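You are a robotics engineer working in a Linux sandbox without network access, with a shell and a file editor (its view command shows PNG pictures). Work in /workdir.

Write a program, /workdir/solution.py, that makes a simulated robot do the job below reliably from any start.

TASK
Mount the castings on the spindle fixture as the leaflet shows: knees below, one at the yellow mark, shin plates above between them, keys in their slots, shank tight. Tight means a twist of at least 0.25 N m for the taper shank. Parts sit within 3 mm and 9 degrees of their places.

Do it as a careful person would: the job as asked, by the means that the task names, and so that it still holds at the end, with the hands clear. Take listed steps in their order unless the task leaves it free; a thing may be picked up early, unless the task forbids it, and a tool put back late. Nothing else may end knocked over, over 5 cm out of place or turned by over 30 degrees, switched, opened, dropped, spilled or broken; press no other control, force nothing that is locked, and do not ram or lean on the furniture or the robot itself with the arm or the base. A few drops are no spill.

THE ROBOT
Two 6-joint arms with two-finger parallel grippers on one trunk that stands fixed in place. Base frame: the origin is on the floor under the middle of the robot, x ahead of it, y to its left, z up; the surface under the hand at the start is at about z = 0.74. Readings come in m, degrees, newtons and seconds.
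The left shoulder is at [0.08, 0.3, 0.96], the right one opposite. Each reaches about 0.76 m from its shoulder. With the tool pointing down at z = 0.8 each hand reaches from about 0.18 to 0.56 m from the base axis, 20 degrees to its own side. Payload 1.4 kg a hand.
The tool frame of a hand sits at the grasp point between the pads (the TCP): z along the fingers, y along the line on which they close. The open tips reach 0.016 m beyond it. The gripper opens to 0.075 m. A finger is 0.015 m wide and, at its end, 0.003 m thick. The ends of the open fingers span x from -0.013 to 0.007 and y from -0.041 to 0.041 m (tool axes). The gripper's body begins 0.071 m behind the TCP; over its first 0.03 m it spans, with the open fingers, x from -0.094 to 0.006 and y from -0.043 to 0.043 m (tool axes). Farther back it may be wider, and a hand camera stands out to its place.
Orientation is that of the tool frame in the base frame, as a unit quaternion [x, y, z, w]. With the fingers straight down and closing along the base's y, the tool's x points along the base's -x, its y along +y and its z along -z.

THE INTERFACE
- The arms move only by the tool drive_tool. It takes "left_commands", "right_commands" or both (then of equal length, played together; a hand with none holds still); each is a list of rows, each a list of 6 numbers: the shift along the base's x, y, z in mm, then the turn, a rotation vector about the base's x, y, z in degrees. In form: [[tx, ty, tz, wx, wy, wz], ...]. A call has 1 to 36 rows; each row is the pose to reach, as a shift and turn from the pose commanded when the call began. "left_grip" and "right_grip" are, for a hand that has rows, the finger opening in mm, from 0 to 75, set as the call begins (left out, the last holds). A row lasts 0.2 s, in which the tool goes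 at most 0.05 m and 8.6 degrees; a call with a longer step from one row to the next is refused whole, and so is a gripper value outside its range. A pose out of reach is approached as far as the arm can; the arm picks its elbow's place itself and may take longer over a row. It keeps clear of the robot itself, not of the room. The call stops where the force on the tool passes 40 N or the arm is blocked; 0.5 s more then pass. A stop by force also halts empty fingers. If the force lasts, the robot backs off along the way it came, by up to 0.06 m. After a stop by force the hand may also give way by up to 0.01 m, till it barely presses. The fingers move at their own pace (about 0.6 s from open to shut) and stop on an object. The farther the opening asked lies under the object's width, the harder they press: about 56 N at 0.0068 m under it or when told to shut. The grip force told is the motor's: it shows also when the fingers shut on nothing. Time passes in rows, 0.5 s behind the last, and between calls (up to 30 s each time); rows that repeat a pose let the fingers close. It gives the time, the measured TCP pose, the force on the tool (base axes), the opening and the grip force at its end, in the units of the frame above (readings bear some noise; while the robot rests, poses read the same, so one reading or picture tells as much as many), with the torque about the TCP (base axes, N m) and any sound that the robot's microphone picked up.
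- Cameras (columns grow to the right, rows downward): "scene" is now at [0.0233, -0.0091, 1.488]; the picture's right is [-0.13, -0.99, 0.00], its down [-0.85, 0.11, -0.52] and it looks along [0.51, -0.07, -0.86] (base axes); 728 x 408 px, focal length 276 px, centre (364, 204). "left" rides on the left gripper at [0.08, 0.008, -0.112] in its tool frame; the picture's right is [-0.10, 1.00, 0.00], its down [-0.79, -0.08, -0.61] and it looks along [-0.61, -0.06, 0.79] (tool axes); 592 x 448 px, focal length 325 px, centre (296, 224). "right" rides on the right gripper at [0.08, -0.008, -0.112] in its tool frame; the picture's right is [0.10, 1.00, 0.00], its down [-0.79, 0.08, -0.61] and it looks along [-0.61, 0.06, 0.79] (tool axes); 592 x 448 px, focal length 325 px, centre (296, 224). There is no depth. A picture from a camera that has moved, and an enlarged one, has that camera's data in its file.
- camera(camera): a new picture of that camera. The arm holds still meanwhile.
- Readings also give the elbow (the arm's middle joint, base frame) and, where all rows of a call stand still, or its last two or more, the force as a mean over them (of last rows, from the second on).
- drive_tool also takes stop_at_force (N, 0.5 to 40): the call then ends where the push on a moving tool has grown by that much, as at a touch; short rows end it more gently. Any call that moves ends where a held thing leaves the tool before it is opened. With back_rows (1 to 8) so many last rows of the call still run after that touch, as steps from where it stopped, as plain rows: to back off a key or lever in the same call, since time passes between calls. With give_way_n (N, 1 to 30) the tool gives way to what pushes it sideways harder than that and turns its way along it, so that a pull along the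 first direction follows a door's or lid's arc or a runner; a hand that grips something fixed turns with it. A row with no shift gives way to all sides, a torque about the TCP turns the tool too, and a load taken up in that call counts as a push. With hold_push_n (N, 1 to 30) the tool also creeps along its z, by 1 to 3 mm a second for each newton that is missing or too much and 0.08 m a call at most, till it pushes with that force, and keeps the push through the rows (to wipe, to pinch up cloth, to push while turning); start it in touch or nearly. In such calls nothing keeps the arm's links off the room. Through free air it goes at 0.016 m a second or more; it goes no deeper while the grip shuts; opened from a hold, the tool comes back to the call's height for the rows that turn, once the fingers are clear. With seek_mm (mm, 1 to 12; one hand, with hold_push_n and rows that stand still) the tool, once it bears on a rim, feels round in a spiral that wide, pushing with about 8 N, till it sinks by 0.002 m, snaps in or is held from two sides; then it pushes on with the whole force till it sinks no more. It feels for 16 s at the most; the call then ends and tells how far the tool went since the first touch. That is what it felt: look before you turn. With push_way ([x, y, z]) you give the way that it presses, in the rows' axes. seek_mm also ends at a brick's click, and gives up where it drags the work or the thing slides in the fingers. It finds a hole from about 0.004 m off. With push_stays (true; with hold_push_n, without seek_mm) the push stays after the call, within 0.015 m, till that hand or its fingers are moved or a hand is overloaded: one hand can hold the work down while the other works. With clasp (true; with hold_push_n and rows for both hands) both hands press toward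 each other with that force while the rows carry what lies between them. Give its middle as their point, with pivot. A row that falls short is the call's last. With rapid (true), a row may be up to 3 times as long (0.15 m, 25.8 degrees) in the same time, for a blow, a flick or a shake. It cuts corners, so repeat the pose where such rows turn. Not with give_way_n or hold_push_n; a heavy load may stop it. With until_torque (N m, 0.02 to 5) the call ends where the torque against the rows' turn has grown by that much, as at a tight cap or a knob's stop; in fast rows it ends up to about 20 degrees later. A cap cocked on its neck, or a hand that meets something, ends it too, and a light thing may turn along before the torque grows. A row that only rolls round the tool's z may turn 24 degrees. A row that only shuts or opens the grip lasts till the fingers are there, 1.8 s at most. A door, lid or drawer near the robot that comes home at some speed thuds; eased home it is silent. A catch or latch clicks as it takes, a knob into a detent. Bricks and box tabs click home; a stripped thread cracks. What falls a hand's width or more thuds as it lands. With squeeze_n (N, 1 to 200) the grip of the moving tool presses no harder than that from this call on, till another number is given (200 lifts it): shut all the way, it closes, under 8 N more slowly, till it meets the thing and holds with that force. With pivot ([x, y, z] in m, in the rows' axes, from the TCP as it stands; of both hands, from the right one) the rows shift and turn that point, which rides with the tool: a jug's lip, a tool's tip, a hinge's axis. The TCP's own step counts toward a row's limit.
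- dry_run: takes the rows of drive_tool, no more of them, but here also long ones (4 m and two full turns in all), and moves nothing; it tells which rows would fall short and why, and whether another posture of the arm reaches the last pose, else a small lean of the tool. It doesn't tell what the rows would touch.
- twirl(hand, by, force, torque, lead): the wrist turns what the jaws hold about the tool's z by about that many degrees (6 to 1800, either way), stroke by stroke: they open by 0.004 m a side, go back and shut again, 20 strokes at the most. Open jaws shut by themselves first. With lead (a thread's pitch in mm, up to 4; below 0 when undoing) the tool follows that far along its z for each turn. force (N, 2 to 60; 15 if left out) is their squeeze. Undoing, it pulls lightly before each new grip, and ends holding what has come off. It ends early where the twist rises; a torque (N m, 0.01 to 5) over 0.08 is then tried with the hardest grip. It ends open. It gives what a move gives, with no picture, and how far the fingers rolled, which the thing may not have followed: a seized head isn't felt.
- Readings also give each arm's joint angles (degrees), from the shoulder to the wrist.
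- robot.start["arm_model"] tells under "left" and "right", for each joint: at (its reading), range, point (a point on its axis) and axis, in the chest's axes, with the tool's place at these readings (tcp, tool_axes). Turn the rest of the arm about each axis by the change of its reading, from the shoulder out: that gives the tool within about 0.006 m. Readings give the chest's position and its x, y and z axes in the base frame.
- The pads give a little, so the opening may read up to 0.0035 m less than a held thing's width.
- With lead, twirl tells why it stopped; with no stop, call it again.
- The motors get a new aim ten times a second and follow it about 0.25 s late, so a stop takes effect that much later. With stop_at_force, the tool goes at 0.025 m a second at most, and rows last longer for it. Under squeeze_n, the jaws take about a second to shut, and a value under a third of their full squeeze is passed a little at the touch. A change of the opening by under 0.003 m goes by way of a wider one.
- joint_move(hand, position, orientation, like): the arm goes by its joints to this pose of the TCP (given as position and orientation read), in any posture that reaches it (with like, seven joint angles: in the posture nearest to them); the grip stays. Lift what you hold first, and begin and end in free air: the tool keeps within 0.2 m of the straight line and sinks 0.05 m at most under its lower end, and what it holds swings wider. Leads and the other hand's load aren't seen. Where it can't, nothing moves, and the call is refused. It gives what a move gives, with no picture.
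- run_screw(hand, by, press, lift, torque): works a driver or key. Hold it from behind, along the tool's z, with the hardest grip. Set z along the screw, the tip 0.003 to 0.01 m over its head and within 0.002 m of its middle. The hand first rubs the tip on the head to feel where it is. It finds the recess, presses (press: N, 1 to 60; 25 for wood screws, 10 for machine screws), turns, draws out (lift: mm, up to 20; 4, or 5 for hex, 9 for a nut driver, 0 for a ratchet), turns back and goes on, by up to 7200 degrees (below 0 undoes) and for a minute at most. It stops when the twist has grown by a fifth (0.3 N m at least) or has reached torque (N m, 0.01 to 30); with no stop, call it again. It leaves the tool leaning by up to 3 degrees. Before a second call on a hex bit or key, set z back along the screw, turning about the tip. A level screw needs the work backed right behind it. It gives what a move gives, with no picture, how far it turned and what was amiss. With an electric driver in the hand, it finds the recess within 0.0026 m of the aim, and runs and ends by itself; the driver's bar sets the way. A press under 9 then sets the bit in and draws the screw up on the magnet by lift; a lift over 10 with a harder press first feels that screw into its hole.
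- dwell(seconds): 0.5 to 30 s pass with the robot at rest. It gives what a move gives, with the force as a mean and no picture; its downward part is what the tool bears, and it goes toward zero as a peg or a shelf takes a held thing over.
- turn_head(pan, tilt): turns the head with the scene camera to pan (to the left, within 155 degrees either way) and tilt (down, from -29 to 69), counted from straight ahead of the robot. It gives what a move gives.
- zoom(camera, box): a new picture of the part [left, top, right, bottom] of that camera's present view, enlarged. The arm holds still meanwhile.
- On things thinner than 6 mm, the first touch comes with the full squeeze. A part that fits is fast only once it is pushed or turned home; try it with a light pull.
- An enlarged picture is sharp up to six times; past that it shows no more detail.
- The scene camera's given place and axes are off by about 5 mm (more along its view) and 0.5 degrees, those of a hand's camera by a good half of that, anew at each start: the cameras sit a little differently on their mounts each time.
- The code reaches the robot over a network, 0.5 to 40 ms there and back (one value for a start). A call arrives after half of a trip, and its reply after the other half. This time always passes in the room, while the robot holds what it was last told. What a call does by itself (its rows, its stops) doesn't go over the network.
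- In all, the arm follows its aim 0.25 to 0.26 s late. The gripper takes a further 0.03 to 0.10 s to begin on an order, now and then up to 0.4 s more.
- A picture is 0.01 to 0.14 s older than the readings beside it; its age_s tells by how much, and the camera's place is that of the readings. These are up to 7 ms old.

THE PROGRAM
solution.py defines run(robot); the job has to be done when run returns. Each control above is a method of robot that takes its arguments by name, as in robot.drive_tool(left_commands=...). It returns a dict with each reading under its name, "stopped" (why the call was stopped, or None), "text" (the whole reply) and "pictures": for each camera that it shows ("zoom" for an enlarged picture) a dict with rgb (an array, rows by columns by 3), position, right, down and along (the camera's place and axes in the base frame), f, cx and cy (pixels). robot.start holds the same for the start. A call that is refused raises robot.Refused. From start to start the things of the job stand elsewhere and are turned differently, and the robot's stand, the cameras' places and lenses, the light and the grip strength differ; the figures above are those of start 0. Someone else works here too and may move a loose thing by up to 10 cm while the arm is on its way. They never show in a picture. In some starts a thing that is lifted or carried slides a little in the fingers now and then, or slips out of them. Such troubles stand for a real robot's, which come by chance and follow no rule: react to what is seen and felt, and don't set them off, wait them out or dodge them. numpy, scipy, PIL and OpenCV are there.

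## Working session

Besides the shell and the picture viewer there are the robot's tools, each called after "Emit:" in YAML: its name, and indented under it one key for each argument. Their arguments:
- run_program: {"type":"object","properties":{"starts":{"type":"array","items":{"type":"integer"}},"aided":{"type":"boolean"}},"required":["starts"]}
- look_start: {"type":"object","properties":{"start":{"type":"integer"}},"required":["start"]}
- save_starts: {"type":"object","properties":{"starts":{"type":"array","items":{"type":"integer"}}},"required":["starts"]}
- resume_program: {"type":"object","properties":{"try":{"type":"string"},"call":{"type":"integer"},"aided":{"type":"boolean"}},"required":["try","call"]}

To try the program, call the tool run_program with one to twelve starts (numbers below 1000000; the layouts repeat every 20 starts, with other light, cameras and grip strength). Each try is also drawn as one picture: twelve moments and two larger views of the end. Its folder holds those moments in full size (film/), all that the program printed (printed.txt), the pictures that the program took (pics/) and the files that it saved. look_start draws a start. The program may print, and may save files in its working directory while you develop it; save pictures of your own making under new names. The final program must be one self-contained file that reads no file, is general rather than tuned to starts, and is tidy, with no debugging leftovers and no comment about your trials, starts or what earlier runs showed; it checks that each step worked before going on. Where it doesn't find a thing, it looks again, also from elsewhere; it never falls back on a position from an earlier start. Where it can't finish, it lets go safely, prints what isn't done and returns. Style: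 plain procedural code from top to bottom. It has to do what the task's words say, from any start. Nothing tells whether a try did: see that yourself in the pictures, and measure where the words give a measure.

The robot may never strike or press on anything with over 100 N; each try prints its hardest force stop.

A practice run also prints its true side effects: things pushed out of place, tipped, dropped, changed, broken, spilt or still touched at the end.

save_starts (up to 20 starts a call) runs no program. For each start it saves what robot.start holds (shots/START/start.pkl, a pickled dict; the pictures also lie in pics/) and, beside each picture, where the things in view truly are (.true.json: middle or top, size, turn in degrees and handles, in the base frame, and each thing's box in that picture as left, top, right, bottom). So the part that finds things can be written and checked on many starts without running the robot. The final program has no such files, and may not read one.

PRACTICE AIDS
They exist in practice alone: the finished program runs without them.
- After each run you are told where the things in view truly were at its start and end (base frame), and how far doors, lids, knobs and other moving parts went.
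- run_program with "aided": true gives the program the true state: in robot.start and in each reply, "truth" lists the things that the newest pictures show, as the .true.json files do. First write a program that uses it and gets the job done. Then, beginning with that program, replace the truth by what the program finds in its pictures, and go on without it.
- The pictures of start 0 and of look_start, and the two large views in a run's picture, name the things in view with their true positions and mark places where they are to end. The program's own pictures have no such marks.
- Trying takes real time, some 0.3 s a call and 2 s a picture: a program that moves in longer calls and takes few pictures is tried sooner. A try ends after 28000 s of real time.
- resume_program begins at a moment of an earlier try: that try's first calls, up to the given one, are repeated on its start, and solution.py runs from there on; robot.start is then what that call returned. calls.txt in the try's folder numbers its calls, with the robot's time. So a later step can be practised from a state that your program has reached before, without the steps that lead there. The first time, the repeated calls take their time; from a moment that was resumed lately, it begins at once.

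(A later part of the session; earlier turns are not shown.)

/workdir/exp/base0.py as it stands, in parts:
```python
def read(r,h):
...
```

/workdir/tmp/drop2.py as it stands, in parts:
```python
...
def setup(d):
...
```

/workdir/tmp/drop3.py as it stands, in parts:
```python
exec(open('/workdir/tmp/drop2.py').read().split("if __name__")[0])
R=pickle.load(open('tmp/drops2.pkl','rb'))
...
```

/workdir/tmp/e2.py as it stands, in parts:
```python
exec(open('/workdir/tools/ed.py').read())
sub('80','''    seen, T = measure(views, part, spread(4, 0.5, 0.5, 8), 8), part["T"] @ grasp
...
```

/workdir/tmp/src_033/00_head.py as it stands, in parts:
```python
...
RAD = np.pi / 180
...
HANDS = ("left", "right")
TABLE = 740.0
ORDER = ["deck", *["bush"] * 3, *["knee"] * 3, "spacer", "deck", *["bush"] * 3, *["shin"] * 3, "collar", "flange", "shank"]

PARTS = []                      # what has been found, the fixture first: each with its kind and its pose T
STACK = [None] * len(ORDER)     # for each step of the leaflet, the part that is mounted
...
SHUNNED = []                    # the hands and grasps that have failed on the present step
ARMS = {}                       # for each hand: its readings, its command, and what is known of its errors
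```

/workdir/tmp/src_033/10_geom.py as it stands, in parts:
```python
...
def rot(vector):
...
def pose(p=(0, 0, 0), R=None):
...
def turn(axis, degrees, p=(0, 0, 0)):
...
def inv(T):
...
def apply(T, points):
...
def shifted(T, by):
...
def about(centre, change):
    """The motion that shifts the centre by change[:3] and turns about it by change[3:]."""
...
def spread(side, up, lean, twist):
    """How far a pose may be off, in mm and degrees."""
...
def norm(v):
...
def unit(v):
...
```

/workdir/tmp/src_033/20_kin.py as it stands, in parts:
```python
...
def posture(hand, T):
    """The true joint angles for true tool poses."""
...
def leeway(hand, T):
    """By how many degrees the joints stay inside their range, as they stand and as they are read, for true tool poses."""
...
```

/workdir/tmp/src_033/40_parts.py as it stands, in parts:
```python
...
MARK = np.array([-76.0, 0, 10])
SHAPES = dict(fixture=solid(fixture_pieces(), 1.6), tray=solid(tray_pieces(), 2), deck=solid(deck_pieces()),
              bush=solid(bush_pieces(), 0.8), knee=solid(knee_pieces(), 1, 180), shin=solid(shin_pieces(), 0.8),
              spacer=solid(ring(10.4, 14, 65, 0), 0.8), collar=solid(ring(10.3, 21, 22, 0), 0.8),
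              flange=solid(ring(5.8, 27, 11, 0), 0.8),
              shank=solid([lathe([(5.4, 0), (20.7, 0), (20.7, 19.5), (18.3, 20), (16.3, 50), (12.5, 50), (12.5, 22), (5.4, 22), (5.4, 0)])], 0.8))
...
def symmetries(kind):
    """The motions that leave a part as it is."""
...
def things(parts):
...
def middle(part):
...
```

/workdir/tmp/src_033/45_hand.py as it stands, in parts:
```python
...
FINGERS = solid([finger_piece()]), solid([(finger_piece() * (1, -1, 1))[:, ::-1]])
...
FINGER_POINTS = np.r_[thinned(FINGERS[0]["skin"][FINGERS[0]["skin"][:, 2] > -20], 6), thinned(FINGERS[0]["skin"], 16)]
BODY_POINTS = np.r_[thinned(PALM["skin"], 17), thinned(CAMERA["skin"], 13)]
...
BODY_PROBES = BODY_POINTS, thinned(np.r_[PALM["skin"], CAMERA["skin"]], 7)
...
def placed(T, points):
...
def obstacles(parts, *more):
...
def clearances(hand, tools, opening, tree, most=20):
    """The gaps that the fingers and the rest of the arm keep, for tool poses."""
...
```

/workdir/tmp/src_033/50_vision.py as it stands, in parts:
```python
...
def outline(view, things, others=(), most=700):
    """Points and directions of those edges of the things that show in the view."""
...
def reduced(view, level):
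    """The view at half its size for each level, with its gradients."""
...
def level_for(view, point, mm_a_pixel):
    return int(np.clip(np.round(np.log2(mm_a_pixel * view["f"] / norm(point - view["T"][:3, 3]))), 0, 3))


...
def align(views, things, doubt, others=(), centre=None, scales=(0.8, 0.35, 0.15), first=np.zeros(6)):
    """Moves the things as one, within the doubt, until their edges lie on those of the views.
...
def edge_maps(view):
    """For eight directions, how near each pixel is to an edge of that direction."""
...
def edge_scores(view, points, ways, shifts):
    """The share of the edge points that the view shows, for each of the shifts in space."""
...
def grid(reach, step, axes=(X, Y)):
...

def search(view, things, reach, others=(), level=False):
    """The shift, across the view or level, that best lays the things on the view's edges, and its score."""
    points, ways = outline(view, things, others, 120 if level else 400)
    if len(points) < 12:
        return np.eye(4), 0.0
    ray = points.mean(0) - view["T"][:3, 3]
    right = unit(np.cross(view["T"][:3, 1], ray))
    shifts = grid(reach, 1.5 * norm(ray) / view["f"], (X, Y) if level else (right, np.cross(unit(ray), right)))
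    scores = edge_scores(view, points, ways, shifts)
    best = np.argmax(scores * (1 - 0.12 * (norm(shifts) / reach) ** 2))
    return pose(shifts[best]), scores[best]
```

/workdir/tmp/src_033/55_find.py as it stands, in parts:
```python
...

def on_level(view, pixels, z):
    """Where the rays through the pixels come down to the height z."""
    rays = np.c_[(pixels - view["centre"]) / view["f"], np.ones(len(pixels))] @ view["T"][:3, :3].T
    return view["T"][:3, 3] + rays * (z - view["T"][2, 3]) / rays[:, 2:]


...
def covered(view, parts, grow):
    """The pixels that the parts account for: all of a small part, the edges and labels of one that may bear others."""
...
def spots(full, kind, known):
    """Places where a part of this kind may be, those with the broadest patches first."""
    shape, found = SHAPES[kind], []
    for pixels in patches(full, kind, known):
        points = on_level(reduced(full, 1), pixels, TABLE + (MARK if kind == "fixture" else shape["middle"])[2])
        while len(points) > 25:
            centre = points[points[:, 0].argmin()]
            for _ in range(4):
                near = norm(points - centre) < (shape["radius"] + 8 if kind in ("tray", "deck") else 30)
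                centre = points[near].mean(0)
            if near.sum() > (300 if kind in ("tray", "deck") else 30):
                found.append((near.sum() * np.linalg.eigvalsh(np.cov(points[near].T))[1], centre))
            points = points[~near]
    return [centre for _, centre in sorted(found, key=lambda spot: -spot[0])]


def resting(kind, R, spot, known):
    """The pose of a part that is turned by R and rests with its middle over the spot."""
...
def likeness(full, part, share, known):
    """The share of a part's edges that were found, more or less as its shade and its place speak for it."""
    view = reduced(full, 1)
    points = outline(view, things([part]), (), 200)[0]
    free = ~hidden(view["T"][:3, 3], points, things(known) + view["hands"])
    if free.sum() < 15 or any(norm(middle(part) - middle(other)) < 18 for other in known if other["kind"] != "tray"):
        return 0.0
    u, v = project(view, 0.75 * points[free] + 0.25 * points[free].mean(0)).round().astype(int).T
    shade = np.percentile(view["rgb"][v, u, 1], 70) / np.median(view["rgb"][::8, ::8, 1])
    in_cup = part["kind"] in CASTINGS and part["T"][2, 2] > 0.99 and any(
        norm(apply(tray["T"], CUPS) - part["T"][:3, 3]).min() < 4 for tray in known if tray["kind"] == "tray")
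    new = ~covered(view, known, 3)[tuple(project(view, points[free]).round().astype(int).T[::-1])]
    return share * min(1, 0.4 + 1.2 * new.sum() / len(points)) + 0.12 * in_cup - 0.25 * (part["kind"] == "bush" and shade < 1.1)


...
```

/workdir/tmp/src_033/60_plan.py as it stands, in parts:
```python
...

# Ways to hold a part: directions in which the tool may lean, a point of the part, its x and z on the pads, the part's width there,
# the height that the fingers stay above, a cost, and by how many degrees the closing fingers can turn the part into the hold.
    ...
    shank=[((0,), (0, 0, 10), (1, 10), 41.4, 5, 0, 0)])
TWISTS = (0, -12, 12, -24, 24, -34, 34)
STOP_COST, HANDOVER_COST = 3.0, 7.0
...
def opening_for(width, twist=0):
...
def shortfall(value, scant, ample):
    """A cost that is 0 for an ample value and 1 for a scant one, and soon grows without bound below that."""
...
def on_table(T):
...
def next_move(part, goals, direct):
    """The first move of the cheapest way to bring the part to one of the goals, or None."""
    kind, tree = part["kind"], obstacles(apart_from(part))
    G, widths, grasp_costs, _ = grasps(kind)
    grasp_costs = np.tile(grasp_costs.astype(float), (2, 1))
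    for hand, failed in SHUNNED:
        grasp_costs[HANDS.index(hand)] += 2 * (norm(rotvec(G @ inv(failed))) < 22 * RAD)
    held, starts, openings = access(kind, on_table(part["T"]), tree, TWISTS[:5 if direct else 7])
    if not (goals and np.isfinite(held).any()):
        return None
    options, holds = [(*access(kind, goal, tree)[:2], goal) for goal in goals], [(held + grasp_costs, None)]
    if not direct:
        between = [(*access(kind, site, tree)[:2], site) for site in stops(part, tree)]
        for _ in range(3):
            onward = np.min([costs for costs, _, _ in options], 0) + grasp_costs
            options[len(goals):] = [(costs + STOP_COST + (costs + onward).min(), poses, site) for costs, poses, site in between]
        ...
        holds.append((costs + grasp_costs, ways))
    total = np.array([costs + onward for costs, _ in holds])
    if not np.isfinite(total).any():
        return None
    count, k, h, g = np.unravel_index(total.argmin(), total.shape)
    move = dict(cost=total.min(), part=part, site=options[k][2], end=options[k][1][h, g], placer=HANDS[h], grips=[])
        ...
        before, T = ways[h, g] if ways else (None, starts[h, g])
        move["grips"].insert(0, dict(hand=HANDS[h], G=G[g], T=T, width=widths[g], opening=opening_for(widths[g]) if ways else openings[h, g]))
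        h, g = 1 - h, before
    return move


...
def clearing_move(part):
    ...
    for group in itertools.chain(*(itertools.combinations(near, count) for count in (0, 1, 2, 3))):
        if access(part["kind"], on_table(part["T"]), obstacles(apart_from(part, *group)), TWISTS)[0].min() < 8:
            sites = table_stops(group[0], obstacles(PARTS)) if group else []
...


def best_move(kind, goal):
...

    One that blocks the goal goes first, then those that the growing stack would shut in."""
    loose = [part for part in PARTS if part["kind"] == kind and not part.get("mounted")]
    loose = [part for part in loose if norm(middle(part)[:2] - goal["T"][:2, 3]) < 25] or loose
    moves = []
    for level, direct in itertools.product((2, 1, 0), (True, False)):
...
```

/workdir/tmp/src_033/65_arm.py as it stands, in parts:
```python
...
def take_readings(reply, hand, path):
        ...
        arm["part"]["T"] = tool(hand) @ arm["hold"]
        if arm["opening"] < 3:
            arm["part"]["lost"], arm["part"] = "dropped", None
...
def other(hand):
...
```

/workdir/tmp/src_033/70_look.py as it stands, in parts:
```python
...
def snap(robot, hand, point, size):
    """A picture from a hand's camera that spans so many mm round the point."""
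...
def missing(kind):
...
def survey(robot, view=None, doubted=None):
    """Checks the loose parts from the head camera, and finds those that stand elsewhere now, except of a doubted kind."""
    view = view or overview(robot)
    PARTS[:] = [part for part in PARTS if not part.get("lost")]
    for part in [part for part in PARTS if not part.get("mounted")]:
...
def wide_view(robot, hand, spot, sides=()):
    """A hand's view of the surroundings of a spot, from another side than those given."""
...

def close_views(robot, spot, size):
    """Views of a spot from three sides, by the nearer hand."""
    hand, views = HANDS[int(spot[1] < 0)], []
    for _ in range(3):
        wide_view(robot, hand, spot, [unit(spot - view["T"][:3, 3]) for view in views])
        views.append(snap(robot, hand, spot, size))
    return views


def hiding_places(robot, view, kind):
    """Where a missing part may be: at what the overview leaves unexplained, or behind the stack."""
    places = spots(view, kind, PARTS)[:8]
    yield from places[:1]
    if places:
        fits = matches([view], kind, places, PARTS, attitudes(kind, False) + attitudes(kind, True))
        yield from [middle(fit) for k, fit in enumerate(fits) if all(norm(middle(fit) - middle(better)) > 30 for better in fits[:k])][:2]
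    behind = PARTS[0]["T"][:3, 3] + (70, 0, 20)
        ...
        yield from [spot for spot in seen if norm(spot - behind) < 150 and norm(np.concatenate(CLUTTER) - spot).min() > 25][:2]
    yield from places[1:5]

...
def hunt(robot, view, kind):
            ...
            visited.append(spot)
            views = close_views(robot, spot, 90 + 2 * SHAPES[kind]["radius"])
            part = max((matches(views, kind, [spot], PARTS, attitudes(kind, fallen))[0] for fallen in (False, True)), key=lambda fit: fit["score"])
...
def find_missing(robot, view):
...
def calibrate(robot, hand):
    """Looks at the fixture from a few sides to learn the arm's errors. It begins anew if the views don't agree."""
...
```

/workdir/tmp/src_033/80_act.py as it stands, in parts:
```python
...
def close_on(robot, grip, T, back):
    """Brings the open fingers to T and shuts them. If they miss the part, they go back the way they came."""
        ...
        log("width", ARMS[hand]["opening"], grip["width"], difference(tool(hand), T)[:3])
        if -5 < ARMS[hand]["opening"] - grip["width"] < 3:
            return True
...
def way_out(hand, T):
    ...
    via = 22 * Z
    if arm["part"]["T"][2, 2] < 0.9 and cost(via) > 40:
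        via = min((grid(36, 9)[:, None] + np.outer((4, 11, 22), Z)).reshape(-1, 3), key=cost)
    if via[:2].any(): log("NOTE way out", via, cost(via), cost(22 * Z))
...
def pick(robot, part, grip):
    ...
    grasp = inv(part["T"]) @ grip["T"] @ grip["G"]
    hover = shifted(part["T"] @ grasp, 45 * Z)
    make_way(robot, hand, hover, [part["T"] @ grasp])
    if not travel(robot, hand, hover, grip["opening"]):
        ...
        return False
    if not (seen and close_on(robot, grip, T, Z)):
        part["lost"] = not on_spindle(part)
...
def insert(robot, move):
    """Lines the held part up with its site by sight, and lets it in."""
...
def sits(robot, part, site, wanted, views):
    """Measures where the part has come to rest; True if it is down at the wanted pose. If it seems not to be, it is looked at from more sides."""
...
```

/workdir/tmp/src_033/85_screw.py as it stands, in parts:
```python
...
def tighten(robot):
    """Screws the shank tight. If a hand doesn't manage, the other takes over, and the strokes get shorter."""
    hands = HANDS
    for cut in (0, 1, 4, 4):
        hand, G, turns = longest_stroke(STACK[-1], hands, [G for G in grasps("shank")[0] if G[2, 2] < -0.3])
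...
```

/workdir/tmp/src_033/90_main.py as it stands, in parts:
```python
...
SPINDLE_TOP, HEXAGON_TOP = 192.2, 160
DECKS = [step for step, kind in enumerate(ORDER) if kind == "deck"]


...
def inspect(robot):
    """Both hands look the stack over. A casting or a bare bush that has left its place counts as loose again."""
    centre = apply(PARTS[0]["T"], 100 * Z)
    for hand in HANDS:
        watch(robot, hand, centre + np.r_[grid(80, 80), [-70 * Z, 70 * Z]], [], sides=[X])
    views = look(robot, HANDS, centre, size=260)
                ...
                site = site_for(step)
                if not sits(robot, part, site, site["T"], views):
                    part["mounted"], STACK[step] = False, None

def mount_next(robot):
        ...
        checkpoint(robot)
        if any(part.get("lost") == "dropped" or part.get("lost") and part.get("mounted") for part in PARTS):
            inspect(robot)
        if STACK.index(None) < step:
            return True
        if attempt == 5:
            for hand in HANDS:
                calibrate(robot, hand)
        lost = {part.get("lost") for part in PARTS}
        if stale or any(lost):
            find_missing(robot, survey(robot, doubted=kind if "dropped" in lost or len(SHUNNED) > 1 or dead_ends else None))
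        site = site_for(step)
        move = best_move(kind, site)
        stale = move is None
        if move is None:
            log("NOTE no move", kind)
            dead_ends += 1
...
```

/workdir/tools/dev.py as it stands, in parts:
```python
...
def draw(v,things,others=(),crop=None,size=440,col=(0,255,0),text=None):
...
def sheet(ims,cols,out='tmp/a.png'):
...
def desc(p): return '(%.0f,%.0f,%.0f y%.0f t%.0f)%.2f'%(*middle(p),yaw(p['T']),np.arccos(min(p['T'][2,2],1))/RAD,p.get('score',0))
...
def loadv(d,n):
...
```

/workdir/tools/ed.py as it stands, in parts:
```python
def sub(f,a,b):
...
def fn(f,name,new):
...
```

```bash
cd /workdir && cat src/10_geom.py | sed -n 1,65p; grep -n "stroke_costs\|grasps(" src/* | cut -c1-170
```

```text
# ---------------------------------------------------------------- poses (4 x 4 matrices, mm)

def rot(vector):
    return cv2.Rodrigues(np.asarray(vector, float))[0]


def rotvec(R):
    return Rotation.from_matrix(R[..., :3, :3]).as_rotvec()


def pose(p=(0, 0, 0), R=None):
    T = np.eye(4)
    T[:3, 3] = p
    if R is not None:
        T[:3, :3] = R
    return T


def turn(axis, degrees, p=(0, 0, 0)):
    return pose(p, rot(np.asarray(axis) * degrees * RAD))


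def inv(T):
    return pose(-T[:3, :3].T @ T[:3, 3], T[:3, :3].T)


def apply(T, points):
    return np.asarray(points) @ T[:3, :3].T + T[:3, 3]


def shifted(T, by):
    return pose(T[:3, 3] + by, T[:3, :3])


def about(centre, change):
    """The motion that shifts the centre by change[:3] and turns about it by change[3:]."""
    R = rot(change[3:])
    return pose(centre + change[:3] - R @ centre, R)


def difference(T, start):
    """The shift and the turn that lead from the start to T."""
    return np.r_[T[:3, 3] - start[:3, 3], rotvec(T[:3, :3] @ start[:3, :3].T)]


def changed(T, change):
    return about(T[:3, 3], change) @ T


def spread(side, up, lean, twist):
    """How far a pose may be off, in mm and degrees."""
    return np.diag([side, side, up, lean * RAD, lean * RAD, twist * RAD])


def norm(v):
    return np.linalg.norm(v, axis=-1)


def unit(v):
    return v / np.maximum(norm(v), 1e-9)[..., None]


def nearest(poses, T):
    """Which of the poses is turned most like T."""
    return norm(rotvec(poses @ inv(T))).argmin()
src/60_plan.py:25:def grasps(kind):
src/60_plan.py:50:def stroke_costs(hand, tools, openings, rise, tree):
src/60_plan.py:67:    G, widths, _, most = grasps(kind)
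src/60_plan.py:73:    costs[:, allowed] += [stroke_costs(hand, tools[allowed], openings[allowed], site["rise"], tree) for hand in HANDS]
src/60_plan.py:122:    G, widths, *_ = grasps(kind)
src/60_plan.py:141:    G, widths, grasp_costs, _ = grasps(kind)
src/80_act.py:320:    costs = stroke_costs(hand, tools, np.full(len(tools), opening_for(arm["width"])), 45, tree)
src/85_screw.py:12:        good = stroke_costs(hand, pose(shank["T"][:3, 3]) @ turns @ G, np.full(len(turns), 62), 45, tree) < 2
src/85_screw.py:81:        hand, G, turns = longest_stroke(STACK[-1], hands, [G for G in grasps("shank")[0] if G[2, 2] < -0.3])
```

```bash
cd /workdir && python3 - <<'E'
exec(open('tools/ed.py').read())
import re
f='src/60_plan.py'; s=open(f).read()
a=s.index('# Ways to hold'); b=s.index('TWISTS =')
s=s[:a]+'''def sides(ways, *points, roll=0):
    """Frames at points of a part: the fingers close along their y, and the tool may lean about it."""
    return [turn(Z, way, point) @ turn(X, roll) for point in points for way in ways]


# Ways to hold a part: the frames, their x and z on the pads, the part's width there, the height that the fingers stay above,
# a cost, and by how many degrees the closing fingers can turn the part into the hold. Some serve only to take up a fallen part.
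HOLDS = dict(
    deck=[(sides((0, 180), (33, 0, 6)), (0, 11), 17.8, 1.5, 0, 0), (sides((0, 180), (67, 0, 7)), (0, 10), 33, 1.5, 1.5, 0)],
    bush=[*((sides([way], z * Z), pad, width, floor, cost, 12) for way, width in ((0, 24), (90, 19)) for z, pad, floor, cost in
            ((26, (-1, 7), 17.5, 0), (30, (0, 12), 24, 4), (25, (0, 17), None, 3), (8, (0, 11), None, 2))),
          (sides((38, 142), 26 * Z), (-1, 7), 30.6, 17.5, 5, 0), (sides((38, 142), 30 * Z), (0, 10), 30.6, 23, 8, 0)],
    knee=[(sides((0, 180), 44 * Z), (-3, 13), 50.6, None, 0, 34), (sides((0, 180), 42 * Z), (-3, 21), 50.6, None, 3, 24),
          (sides((0, 180), 42 * Z), (10, 16), 50.6, None, 4, 34), (sides((90, 270), 42 * Z), (-8, -10), 48, None, 1, 24)],
    shin=[(sides((0, 180), (1.5, 0, 42)), (-3, 4), 59, None, 0, 0), (sides((90, 270), (-1, 0, 42)), (-9, -12), 36.8, None, 0, 0)],
    spacer=[(sides([0], 50 * Z), (-2, 4), 28, None, 0, 0), (sides([0], 45 * Z), (0, 9), 28, None, 1, 0)],
    collar=[(sides([0], 11 * Z), (0, 9), 42, 4, 0, 0)],
    flange=[(sides([0], 4 * Z), (3, 13), 54, 1.5, 0, 0)],
    shank=[(sides([0], 10 * Z), (1, 10), 41.4, 5, 0, 0)])
STEM_HOLD = (sides(range(0, 360, 45), 8 * Z), (0, 9), 10, None, 1, 12)
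FALLEN_HOLDS = dict(
    deck=[(sides([0], (38, 0, 6.8), roll=roll), (0, 8), 13.5, None, 4, 0) for roll in (90, -90)],
    bush=[(sides([0], (6, 0, 17), roll=roll), (0, 9), 34, None, 4, 12) for roll in (90, -90)],
    knee=[STEM_HOLD, (sides((90, 270), (-21, -18, 38), (-21, 18, 38)), (0, 9), 5.6, None, 4, 0)],
    shin=[STEM_HOLD, (sides(range(0, 360, 90), 8 * Z), (0, 13), 10, None, 3, 12),
          *((sides([0], (0, -22, 42), (0, 22, 42), (-13, -11, 42), (-13, 11, 42), (10, -16, 42), (10, 16, 42), roll=roll),
             (0, 10), 4.3, None, 3, 12) for roll in (90, -90))],
    spacer=[(sides([0], 32.5 * Z, 58 * Z), (0, 10), 28, None, 3, 0)],
    collar=[(sides([0], (-15, 0, 11), roll=90), (0, 9), 22, None, 3, 0)],
    flange=[(sides([0], (-19, 0, 5.5), roll=90), (0, 9), 11, None, 3, 0)],
    shank=[(sides([0], 40 * Z), (0, 10), 34, None, 4, 0), *((sides([0], (-14.5, 0, 25), roll=roll), (0, 9), 50, None, 4, 0) for roll in (90, -90))])
'''+s[b:]
open(f,'w').write(s)
fn('60','grasps','''
def grasps(kind):
    """Tool poses in the part's axes, with the width, the cost and the greatest twist of each, and whether it serves an upright part."""
    tree, found = cKDTree(SHAPES[kind]["skin"]), []
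    for k, (frames, (x, z), width, floor, cost, twist) in enumerate(HOLDS[kind] + FALLEN_HOLDS[kind]):
        finger = np.concatenate([FINGERS[0]["skin"] + Y * (width / 2 + room) for room in (3.5, 8)])
        probes, upright = np.r_[finger, finger * (1, -1, 1), BODY_PROBES[1]], k < len(HOLDS[kind])
        leans = [*range(-170, -20, 10), *range(-20, 60, 5), 57.5, *range(60, 181, 10)] if upright else range(0, 360, 15)
        for frame, lean in itertools.product(frames, leans):
            G = frame @ turn(Y, 180 - lean) @ pose((-x, 0, -z))
            if floor is not None and -45 < lean < 70:
                G = shifted(G, Z * max(floor - apply(G, FINGER_POINTS)[:, 2].min(), 0))
            if tree.query(apply(G, probes), distance_upper_bound=3)[0].min() > 2:
                found.append((G, width, cost, twist, upright))
    return tuple(map(np.array, zip(*found)))


def fallen(T):
    return T[2, 2] < 0.985


def ways_back(tools, slant):
    """The directions from which tools come to their grasps: from above, but along the fingers' faces; with a slant also from behind."""
    closing, ahead = tools[..., :3, 1], tools[..., :3, 2]
    return unit(Z - closing * closing[..., 2:] - ahead * (abs(closing[..., 2:]) + np.asarray(slant)[..., None]))
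''')
fn('60','stroke_costs','''
def stroke_costs(hand, tools, openings, rise, tree, backs=Z):
    """How awkward it is to go straight to each of the tool poses from so far back; infinite where it can't be done."""
    stages = np.tile(tools, (int(rise / 40) + 2, 1, 1, 1))
    stages[..., :3, 3] += np.linspace(0, rise, len(stages))[:, None, None] * backs
    q, room = posture(hand, tools), np.minimum(leeway(hand, tools), leeway(hand, stages[-1]))
    costs = 4 * shortfall(room, 0, 12) + 0.3 * (q[:, 4] - np.pi / 2) ** 2 + 0.1 * q[:, 5] ** 2
    tight = np.where(placed(tools, BODY_POINTS[::8])[..., 2].min(1) < TABLE, np.inf, 0)
    for stage in stages:
        k = np.flatnonzero(np.isfinite(costs + tight))
        fingers, body = clearances(hand, stage[k], openings[k], tree)
        tight[k] = np.maximum(tight[k], 2 * shortfall(fingers, 2.5, 7) + 4 * shortfall(body, 6, 20))
    return costs + tight
''')
fn('60','access','''
def access(kind, site, tree, approaches=APPROACHES[:1]):
    """For each hand and grasp at a site: the least cost, the pose of the part to grasp it as, the opening and the slant.

    A part that stands free may be grasped askew by a twist: the closing fingers turn it."""
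    G, widths, _, most, upright = grasps(kind)
    centre, (twists, slants) = apply(site["T"], SHAPES[kind]["middle"]), np.repeat(approaches, len(symmetries(kind)), 0).T[..., None]
    poses = np.concatenate([about(centre, np.r_[0, 0, 0, 0, 0, a * RAD]) @ site["T"] @ symmetries(kind) for a, _ in approaches])
    tools, openings, lying = poses[:, None] @ G, opening_for(widths, abs(twists)), all(map(fallen, poses))
    allowed = (abs(twists) <= most) & (upright & (slants == 0) | lying)
    if lying:
        tree = cKDTree(np.r_[tree.data, apply(site["T"], SHAPES[kind]["skin"])], balanced_tree=False)
    costs, backs = np.tile(np.where(allowed, abs(twists) / 4 + slants / 2, np.inf), (2, 1, 1)), ways_back(tools, slants)[allowed]
    costs[:, allowed] += [stroke_costs(hand, tools[allowed], openings[allowed], site["rise"], tree, backs) for hand in HANDS]
    best = costs.argmin(1)
    return costs.min(1), poses[best], openings[best, np.arange(len(G))], slants[best, 0]
''')
sub('60','TWISTS = (0, -12, 12, -24, 24, -34, 34)','APPROACHES = [(0, 0), (0, 3), *((twist, 0) for twist in (-12, 12, -24, 24, -34, 34))]     # each a twist and a slant')
sub('60','G, widths, grasp_costs, _ = grasps(kind)','G, widths, grasp_costs, *_ = grasps(kind)')
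sub('60','held, starts, openings = access(kind, on_table(part["T"]), tree, TWISTS[:5 if direct else 7])','held, starts, openings, slants = access(kind, on_table(part["T"]), tree, APPROACHES[:-2 if direct else None])')
sub('60','''        move["grips"].insert(0, dict(hand=HANDS[h], G=G[g], T=T, width=widths[g], opening=opening_for(widths[g]) if ways else openings[h, g]))''','''        opening = opening_for(widths[g]) if ways else openings[h, g]
        move["grips"].insert(0, dict(hand=HANDS[h], G=G[g], T=T, width=widths[g], opening=opening, slant=slants[h, g]))''')
sub('60','*group)), TWISTS)','*group)), APPROACHES)')
sub('85','''    hands = HANDS
''','''    hands, (choice, *_, upright) = HANDS, grasps("shank")
''')
sub('85','[G for G in grasps("shank")[0] if G[2, 2] < -0.3]','choice[upright & (choice[:, 2, 2] < -0.3)]')
sub('/workdir/tmp/drop2.py','TWISTS','APPROACHES')
E
grep -n "fallen\|sides" src/*.py | grep -v "^src/60" | cut -c1-150; rm tmp/drops2.pkl; time timeout 570 python3 -u tmp/drop2.py knee shin bush deck spacer collar flange shank 2>&1 | tail -20
```

```text
src/30_mesh.py:10:def lathe(profile, sides=32, phase=0):
src/30_mesh.py:11:    a = np.arange(sides) * 2 * np.pi / sides + phase * RAD
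src/30_mesh.py:12:    return loft([np.c_[r * np.cos(a), r * np.sin(a), np.full(sides, z)] for r, z in profile])
src/30_mesh.py:38:    sides = np.sort(np.stack([index, np.roll(index, -1, 1)], 2).reshape(-1, 2), 1)
src/30_mesh.py:39:    order = np.lexsort(sides.T)
src/30_mesh.py:40:    twin = np.flatnonzero((sides[order[1:]] == sides[order[:-1]]).all(1))
src/30_mesh.py:42:    a, b = corners[sides[order[twin]].T]
src/55_find.py:96:def attitudes(kind, fallen):
src/55_find.py:99:    if not fallen:
src/55_find.py:162:    """Points on the near sides of the foreign things."""
src/70_look.py:106:def watch(robot, hand, points, others, keep_off=(), sides=(), distances=(330, 400, 470)):
src/70_look.py:121:        costs[k] += max([4 * (unit(ray) @ side) ** (2 * len(sides) ** 2) for side in sides], default=0)
src/70_look.py:192:def wide_view(robot, hand, spot, sides=()):
src/70_look.py:195:    watch(robot, hand, grid(25, 25) + spot, things(PARTS), (), sides, (260, 320, 400))
src/70_look.py:202:    """Views of a spot from three sides, by the nearer hand."""
src/70_look.py:237:    """Looks closely at place after place for a missing part, standing or fallen."""
src/70_look.py:243:            part = max((matches(views, kind, [spot], PARTS, attitudes(kind, fallen))[0] for fallen in (False, True)), key=lambda fi
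src/70_look.py:259:    """Looks at the fixture from a few sides to learn the arm's errors. It begins anew if the views don't agree."""
src/80_act.py:55:    """Tool poses that lift the held part by 45 mm; a fallen one goes sideways out from under whatever hangs over it."""
src/80_act.py:257:    """Measures where the part has come to rest; True if it is down at the wanted pose. If it seems not to be, it is looked at from 
src/90_main.py:26:        watch(robot, hand, centre + np.r_[grid(80, 80), [-70 * Z, 70 * Z]], [], sides=[X])
knee table 151: 0>10 2 inf; tray 25: 2>10 1 inf; fixture 9: 0>10 1 inf; high 6: 0>10 0 inf;
shin table 116: 4>10 6 inf; tray 34: 0>10 1 inf; fixture 5: 1>10 2 inf; high 28: 2>10 14 inf;
bush table 145: 1>10 2 inf; tray 3: 0>10 1 inf; fixture 25: 2>10 3 inf; high 13: 0>10 0 inf;
deck table 103: 0>10 0 inf; tray 0: 0>10 0 inf; fixture 12: 0>10 0 inf; high 6: 1>10 0 inf;
spacer table 52: 1>10 4 inf; tray 0: 0>10 0 inf; fixture 3: 0>10 0 inf; high 5: 0>10 0 inf;
collar table 47: 0>10 1 inf; tray 0: 0>10 0 inf; fixture 2: 0>10 0 inf; high 10: 0>10 3 inf;
flange table 42: 0>10 1 inf; tray 0: 0>10 0 inf; fixture 2: 0>10 0 inf; high 15: 0>10 0 inf;
shank table 48: 0>10 0 inf; tray 0: 0>10 0 inf; fixture 0: 0>10 0 inf; high 12: 0>10 1 inf;
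real	4m34.043s
user	8m38.575s
sys	0m2.367s
```

```bash
cd /workdir && sed -i 's/\bsides(/frames_at(/g; s/def fallen(T)/def has_fallen(T)/; s/map(fallen, poses)/map(has_fallen, poses)/' src/60_plan.py && python3 - <<'E'
exec(open('tools/ed.py').read())
sub('80','''    hover = shifted(part["T"] @ grasp, 45 * Z)
''','''    back = ways_back(part["T"] @ grasp, grip["slant"])
    hover = shifted(part["T"] @ grasp, 45 * back)
''')
sub('80','close_on(robot, grip, T, Z))','close_on(robot, grip, T, back))')
sub('80','''        if -5 < ARMS[hand]["opening"] - grip["width"] < 3:''','''        if max(grip["width"] - 5, 1.2) < ARMS[hand]["opening"] < grip["width"] + 3:''')
sub('80','''if arm["part"]["T"][2, 2] < 0.9 and cost(via) > 40:
        via = min((grid(36, 9)''','''if has_fallen(arm["part"]["T"]) and cost(via) > 40:
        via = min((grid(45, 9)''')
sub('65','if arm["opening"] < 3:','if arm["opening"] < min(3, arm["width"] / 2):')
sub('50','''def search(view, things, reach, others=(), level=False):''','''def search(view, things, reach, others=(), level=False, most=400):''')
sub('50','outline(view, things, others, 120 if level else 400)','outline(view, things, others, most)')
fn('55','matches','''
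def slid(views, shape, T, ray, others):
    """The pose along the ray at which the shape fits the views best."""
    shifts, scores = np.outer(np.linspace(-50, 50, 51), ray), np.zeros(51)
    for view in views:
        points, ways = outline(view, [(shape, T)], view["hands"], 150)
        scores += edge_scores(view, points, ways, shifts) if len(points) > 12 else 0
    return shifted(T, shifts[np.argmax((scores + 0.01) * (1 - 0.15 * norm(shifts) / 50))])


def matches(views, kind, places, known, turns):
    """Parts of this kind as they fit the views near the places, the best first. At a high place a part lies on the stack."""
    shape, others = SHAPES[kind], things(known)
    large, aloft, fits = shape["radius"] > 60, places[0][2] > TABLE + ALOFT, []
    coarse = [reduced(view, level_for(view, places[0], 2.6 if large else 1.3)) for view in views]
    coarse = [dict(each, maps=np.where(np.pad(covered(each, known, 3), 1), np.float32(0.3), edge_maps(each))) for each in coarse]
    for view, masked in zip(views, coarse):
        trials = []
        for spot in places:
            here = []
            for R in turns:
                T = pose(spot - R @ (MARK if kind == "fixture" else shape["middle"]), R) if aloft or kind == "fixture" else resting(kind, R, spot, known)
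                D, score = search(masked, [(shape, T)], 40 if len(turns) < 100 or aloft else 28, (), not aloft, 120)
                here.append((score, D @ T))
            trials += sorted(here, key=lambda trial: -trial[0])[:2 + len(turns) // 50]
        for share, T in sorted(trials, key=lambda trial: -trial[0])[:30]:
            T = T if aloft else resting(kind, T[:3, :3], apply(T, shape["middle"]), [] if large else known)
            doubt = spread(5, 1, 0.2, 10) if T[2, 2] > 0.99 and len(views) == 1 else spread(5, 5, 12, 12)
            T = align([view], [(shape, T)], doubt, others, scales=(2.6 if large else 1.3, 1.3))[0] @ T
            if len(views) > 1:
                T = slid(coarse, shape, T, unit(apply(T, shape["middle"]) - view["T"][:3, 3]), others)
            D, share, _ = align(views, [(shape, T)], doubt, others, scales=(2.6, 1.3, 0.7, 0.7)[len(views) == 1:])
            fits.append(dict(kind=kind, T=D @ T))
            fits[-1]["score"] = max(likeness(each, fits[-1], share, known) for each in views)
    return sorted(fits, key=lambda part: -part["score"])
''')
sub('55','''def slid(views, shape, T, ray, others):''','''def slid(views, shape, T, ray):''')
sub('55','''view["T"][:3, 3]), others)
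            D, share''','''view["T"][:3, 3]))
            D, share''')
sub('55','''def on_level(''','''ALOFT = 45     # a part whose middle is higher above the table lies on the stack


def on_level(''')
sub('55','''    if free.sum() < 15 or any(''','''    sunk = apply(part["T"], SHAPES[part["kind"]]["corners"])[:, 2].min() < TABLE - 8
    if sunk or free.sum() < 15 or any(''')
sub('55','''    return share * min(1, 0.4 + 1.2 * new.sum() / len(points))''','''    return share * np.interp(new.sum() / len(points), (0, 0.2, 0.45), (0, 0.7, 1))''')
E
cat > tmp/t38.py <<'E'
exec(open('/workdir/tmp/drop2.py').read().split("if __name__")[0])
import collections; E=collections.defaultdict(list)
for d in D:
    if d['rel'][2]>45 and norm(d['rel'][:2])<130:
        part=setup(d); tree=obstacles([p for p in PARTS if p.get('mounted')]); m=SHAPES[d['kind']]['middle']
        line=d['P']+m*Z-np.outer(range(0,250,4),Z); k=np.argmax(tree.query(line)[0]<15); E[d['kind']].append((round(norm(line[k]-middle(part))),round(np.arccos(np.clip(d['T'][2,2],-1,1))/RAD)))
for k,v in E.items(): print(k,*['%d/t%d'%e for e in sorted(v)])
E
timeout 200 python3 tmp/t38.py | cut -c1-400
```

```text
knee 20/t1 24/t0 25/t22 34/t168 43/t134 44/t95 47/t180
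deck 20/t0 53/t69 68/t90 71/t91 73/t92 151/t50
shin 12/t47 16/t65 22/t81 25/t1 35/t38 35/t40 39/t177 48/t11 48/t34 51/t30 55/t39 55/t42 58/t153 64/t31 66/t152 68/t68 70/t74 72/t148 75/t147 77/t54 81/t137 81/t156 83/t147 84/t24 85/t147 86/t152 91/t148 96/t178
flange 8/t1 9/t1 9/t17 10/t0 10/t1 10/t2 10/t16 15/t19 16/t20 23/t59 27/t88 39/t124 44/t122 62/t67 84/t176
bush 5/t3 8/t0 8/t0 8/t0 8/t0 8/t0 8/t0 8/t0 9/t0 9/t0 9/t0 9/t0 9/t0 9/t0 9/t0 9/t0 9/t0 9/t0 9/t0 10/t0 10/t0 10/t0 10/t0 10/t0 10/t0 10/t0 10/t0 12/t0 12/t0 12/t0 13/t0 16/t0 17/t15 23/t91 25/t32 27/t42 30/t69 33/t68 36/t98
spacer 33/t32 44/t90 69/t21 98/t81 116/t8
shank 13/t3 15/t0 15/t43 16/t1 28/t58 30/t45 69/t94 75/t82 75/t99 79/t76 83/t74 90/t95
collar 7/t1 7/t1 7/t2 10/t1 37/t74 45/t73 55/t77 97/t106 133/t91 148/t90
```

```bash
cd /workdir && python3 - <<'E'
exec(open('tools/ed.py').read())
fn('55','attitudes','''
def attitudes(kind, fallen):
    """The ways in which a part may be turned: upright, or else lying in any other way."""
    step, sector = dict(fixture=8, tray=5, deck=6).get(kind, 15), 360 // len(symmetries(kind))
    if not fallen:
        return [rot(Z * a * RAD) for a in range(0, sector, step)]
    ups = [(lean, way) for lean in range(18, 181, 18) for way in np.linspace(0, sector, int(sector / 18.1 * np.sin(lean * RAD)) + 2)[1:]]
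    return [rot(Z * a * RAD) @ rot(Y * lean * RAD) @ rot(Z * way * RAD) for lean, way in ups for a in range(0, 360, step)]
''')
sub('55','40 if len(turns) < 100 or aloft else 28','90 if aloft else 40 if len(turns) < 300 else 28')
sub('55','''                found.append((near.sum() * np.linalg.eigvalsh(np.cov(points[near].T))[1], centre))''','''                shiny = bool(known) and (abs(apply(inv(known[0]["T"]), centre)[:2]) < 95).all()
                found.append((near.sum() * np.linalg.eigvalsh(np.cov(points[near].T))[1] / (1 + 4 * shiny), centre))''')
sub('55','''those with the broadest patches first."""''','''those with the broadest patches first. On the shiny fixture a patch says less."""''')
fn('70','close_views','''
def close_views(robot, spot, size):
    """Views of a spot from three sides, by the nearer hand; of the whole stack by both."""
    near, views = HANDS[int(spot[1] < 0)], []
    for hand in (near, near, other(near) if norm(spot[:2] - PARTS[0]["T"][:2, 3]) < 5 else near):
        wide_view(robot, hand, spot, [unit(spot - view["T"][:3, 3]) for view in views])
        views.append(snap(robot, hand, spot, size))
    return views
''')
sub('70','''or behind the stack."""
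    places = spots(view, kind, PARTS)[:8]
    yield from places[:1]
''','''on the stack, or behind it."""
    places, stack = spots(view, kind, PARTS)[:8], apply(PARTS[0]["T"], (75 if STACK[0] and not STACK[DECKS[1]] else 130) * Z)
    yield from places[:1] + [stack] * any(STACK)
''')
sub('70','''    yield from places[1:5]''','''    yield from places[1:5] + [stack]''')
sub('70','''[middle(fit) for k, fit in enumerate(fits) if''','''[np.r_[middle(fit)[:2], places[0][2]] for k, fit in enumerate(fits)
                    if''')
sub('70','''            views = close_views(robot, spot, 90 + 2 * SHAPES[kind]["radius"])''','''            views = close_views(robot, spot, 2 * SHAPES[kind]["radius"] + (170 if spot[2] > TABLE + ALOFT else 90))''')
sub('90','''DECKS = [step for step, kind in enumerate(ORDER) if kind == "deck"]
''','')
sub('00','''"flange", "shank"]
''','''"flange", "shank"]
DECKS = [step for step, kind in enumerate(ORDER) if kind == "deck"]
''')
sub('90','''        if any(part.get("lost") == "dropped" or part.get("lost") and part.get("mounted") for part in PARTS):
            inspect(robot)
        if STACK.index(None) < step:
            return True
        if attempt == 5:
            for hand in HANDS:
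                calibrate(robot, hand)
        lost = {part.get("lost") for part in PARTS}
        if stale or any(lost):
            find_missing(robot, survey(robot, doubted=kind if "dropped" in lost or len(SHUNNED) > 1 or dead_ends else None))
''','''        if attempt == 5:
            for hand in HANDS:
                calibrate(robot, hand)
        lost = {part.get("lost") for part in PARTS if not part.get("mounted")}
        if stale or any(lost):
            find_missing(robot, survey(robot, doubted=kind if "dropped" in lost or len(SHUNNED) > 1 or dead_ends else None))
        if "dropped" in lost or any(part.get("lost") for part in PARTS):
            inspect(robot)
        if STACK.index(None) < step:
            return True
''')
sub('70','''    PARTS[:] = [part for part in PARTS if not part.get("lost")]''','''    PARTS[:] = [part for part in PARTS if part.get("mounted") or not part.get("lost")]''')
sub('90','''A casting or a bare bush that has left its place counts as loose again."""
    centre = apply(PARTS[0]["T"], 100 * Z)''','''A casting or a bare bush that has left its place counts as loose again.

    One that doesn't show at all may just be hidden by a part that is still missing."""
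    centre, hiding = apply(PARTS[0]["T"], 100 * Z), any(missing(kind) for kind in ORDER)''')
sub('90','''                if not sits(robot, part, site, site["T"], views):
                    part["mounted"], STACK[step] = False, None''','''                if sits(robot, part, site, site["T"], views) or hiding and part["lost"]:
                    part["lost"] = False
                else:
                    part["mounted"], STACK[step] = False, None''')
sub('60','''< 25] or loose
''','''< 25] or [
        part for part in loose if has_fallen(part["T"]) and norm(middle(part)[:2] - PARTS[0]["T"][:2, 3]) < 100] or loose
''')
sub('60','One that blocks the goal goes first, then those','One that blocks the goal or has fallen on the stack goes first, then those')
E
cat > tmp/t39.py <<'E'
exec(open('/workdir/tools/dev.py').read())
o=loadv('033_start74',33); views=o['views']; PARTS[:]=[p for p in PARTS if not (p['kind']=='knee' and not p['mounted'] and p['T'][2,3]>790)]
t=time.time(); F=matches(views,'knee',[apply(PARTS[0]['T'],75*Z)],PARTS,attitudes('knee',True)); print(time.time()-t,*[desc(p) for p in F[:12]])
sheet([draw(v,things(F[:1]),things(PARTS)) for v in views],2)
E
timeout 400 python3 tmp/t39.py
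```

```text
70.15862917900085 (453,-5,831 y-88 t90)0.61 (453,-5,831 y-88 t90)0.61 (453,-5,831 y-88 t90)0.60 (453,-5,831 y-88 t90)0.60 (453,-5,831 y-88 t90)0.60 (453,-5,831 y-88 t90)0.60 (453,-5,831 y-88 t90)0.60 (453,7,822 y92 t91)0.36 (453,7,822 y92 t91)0.36 (453,7,822 y92 t91)0.36 (453,7,822 y91 t91)0.35 (454,-6,829 y83 t89)0.34
```

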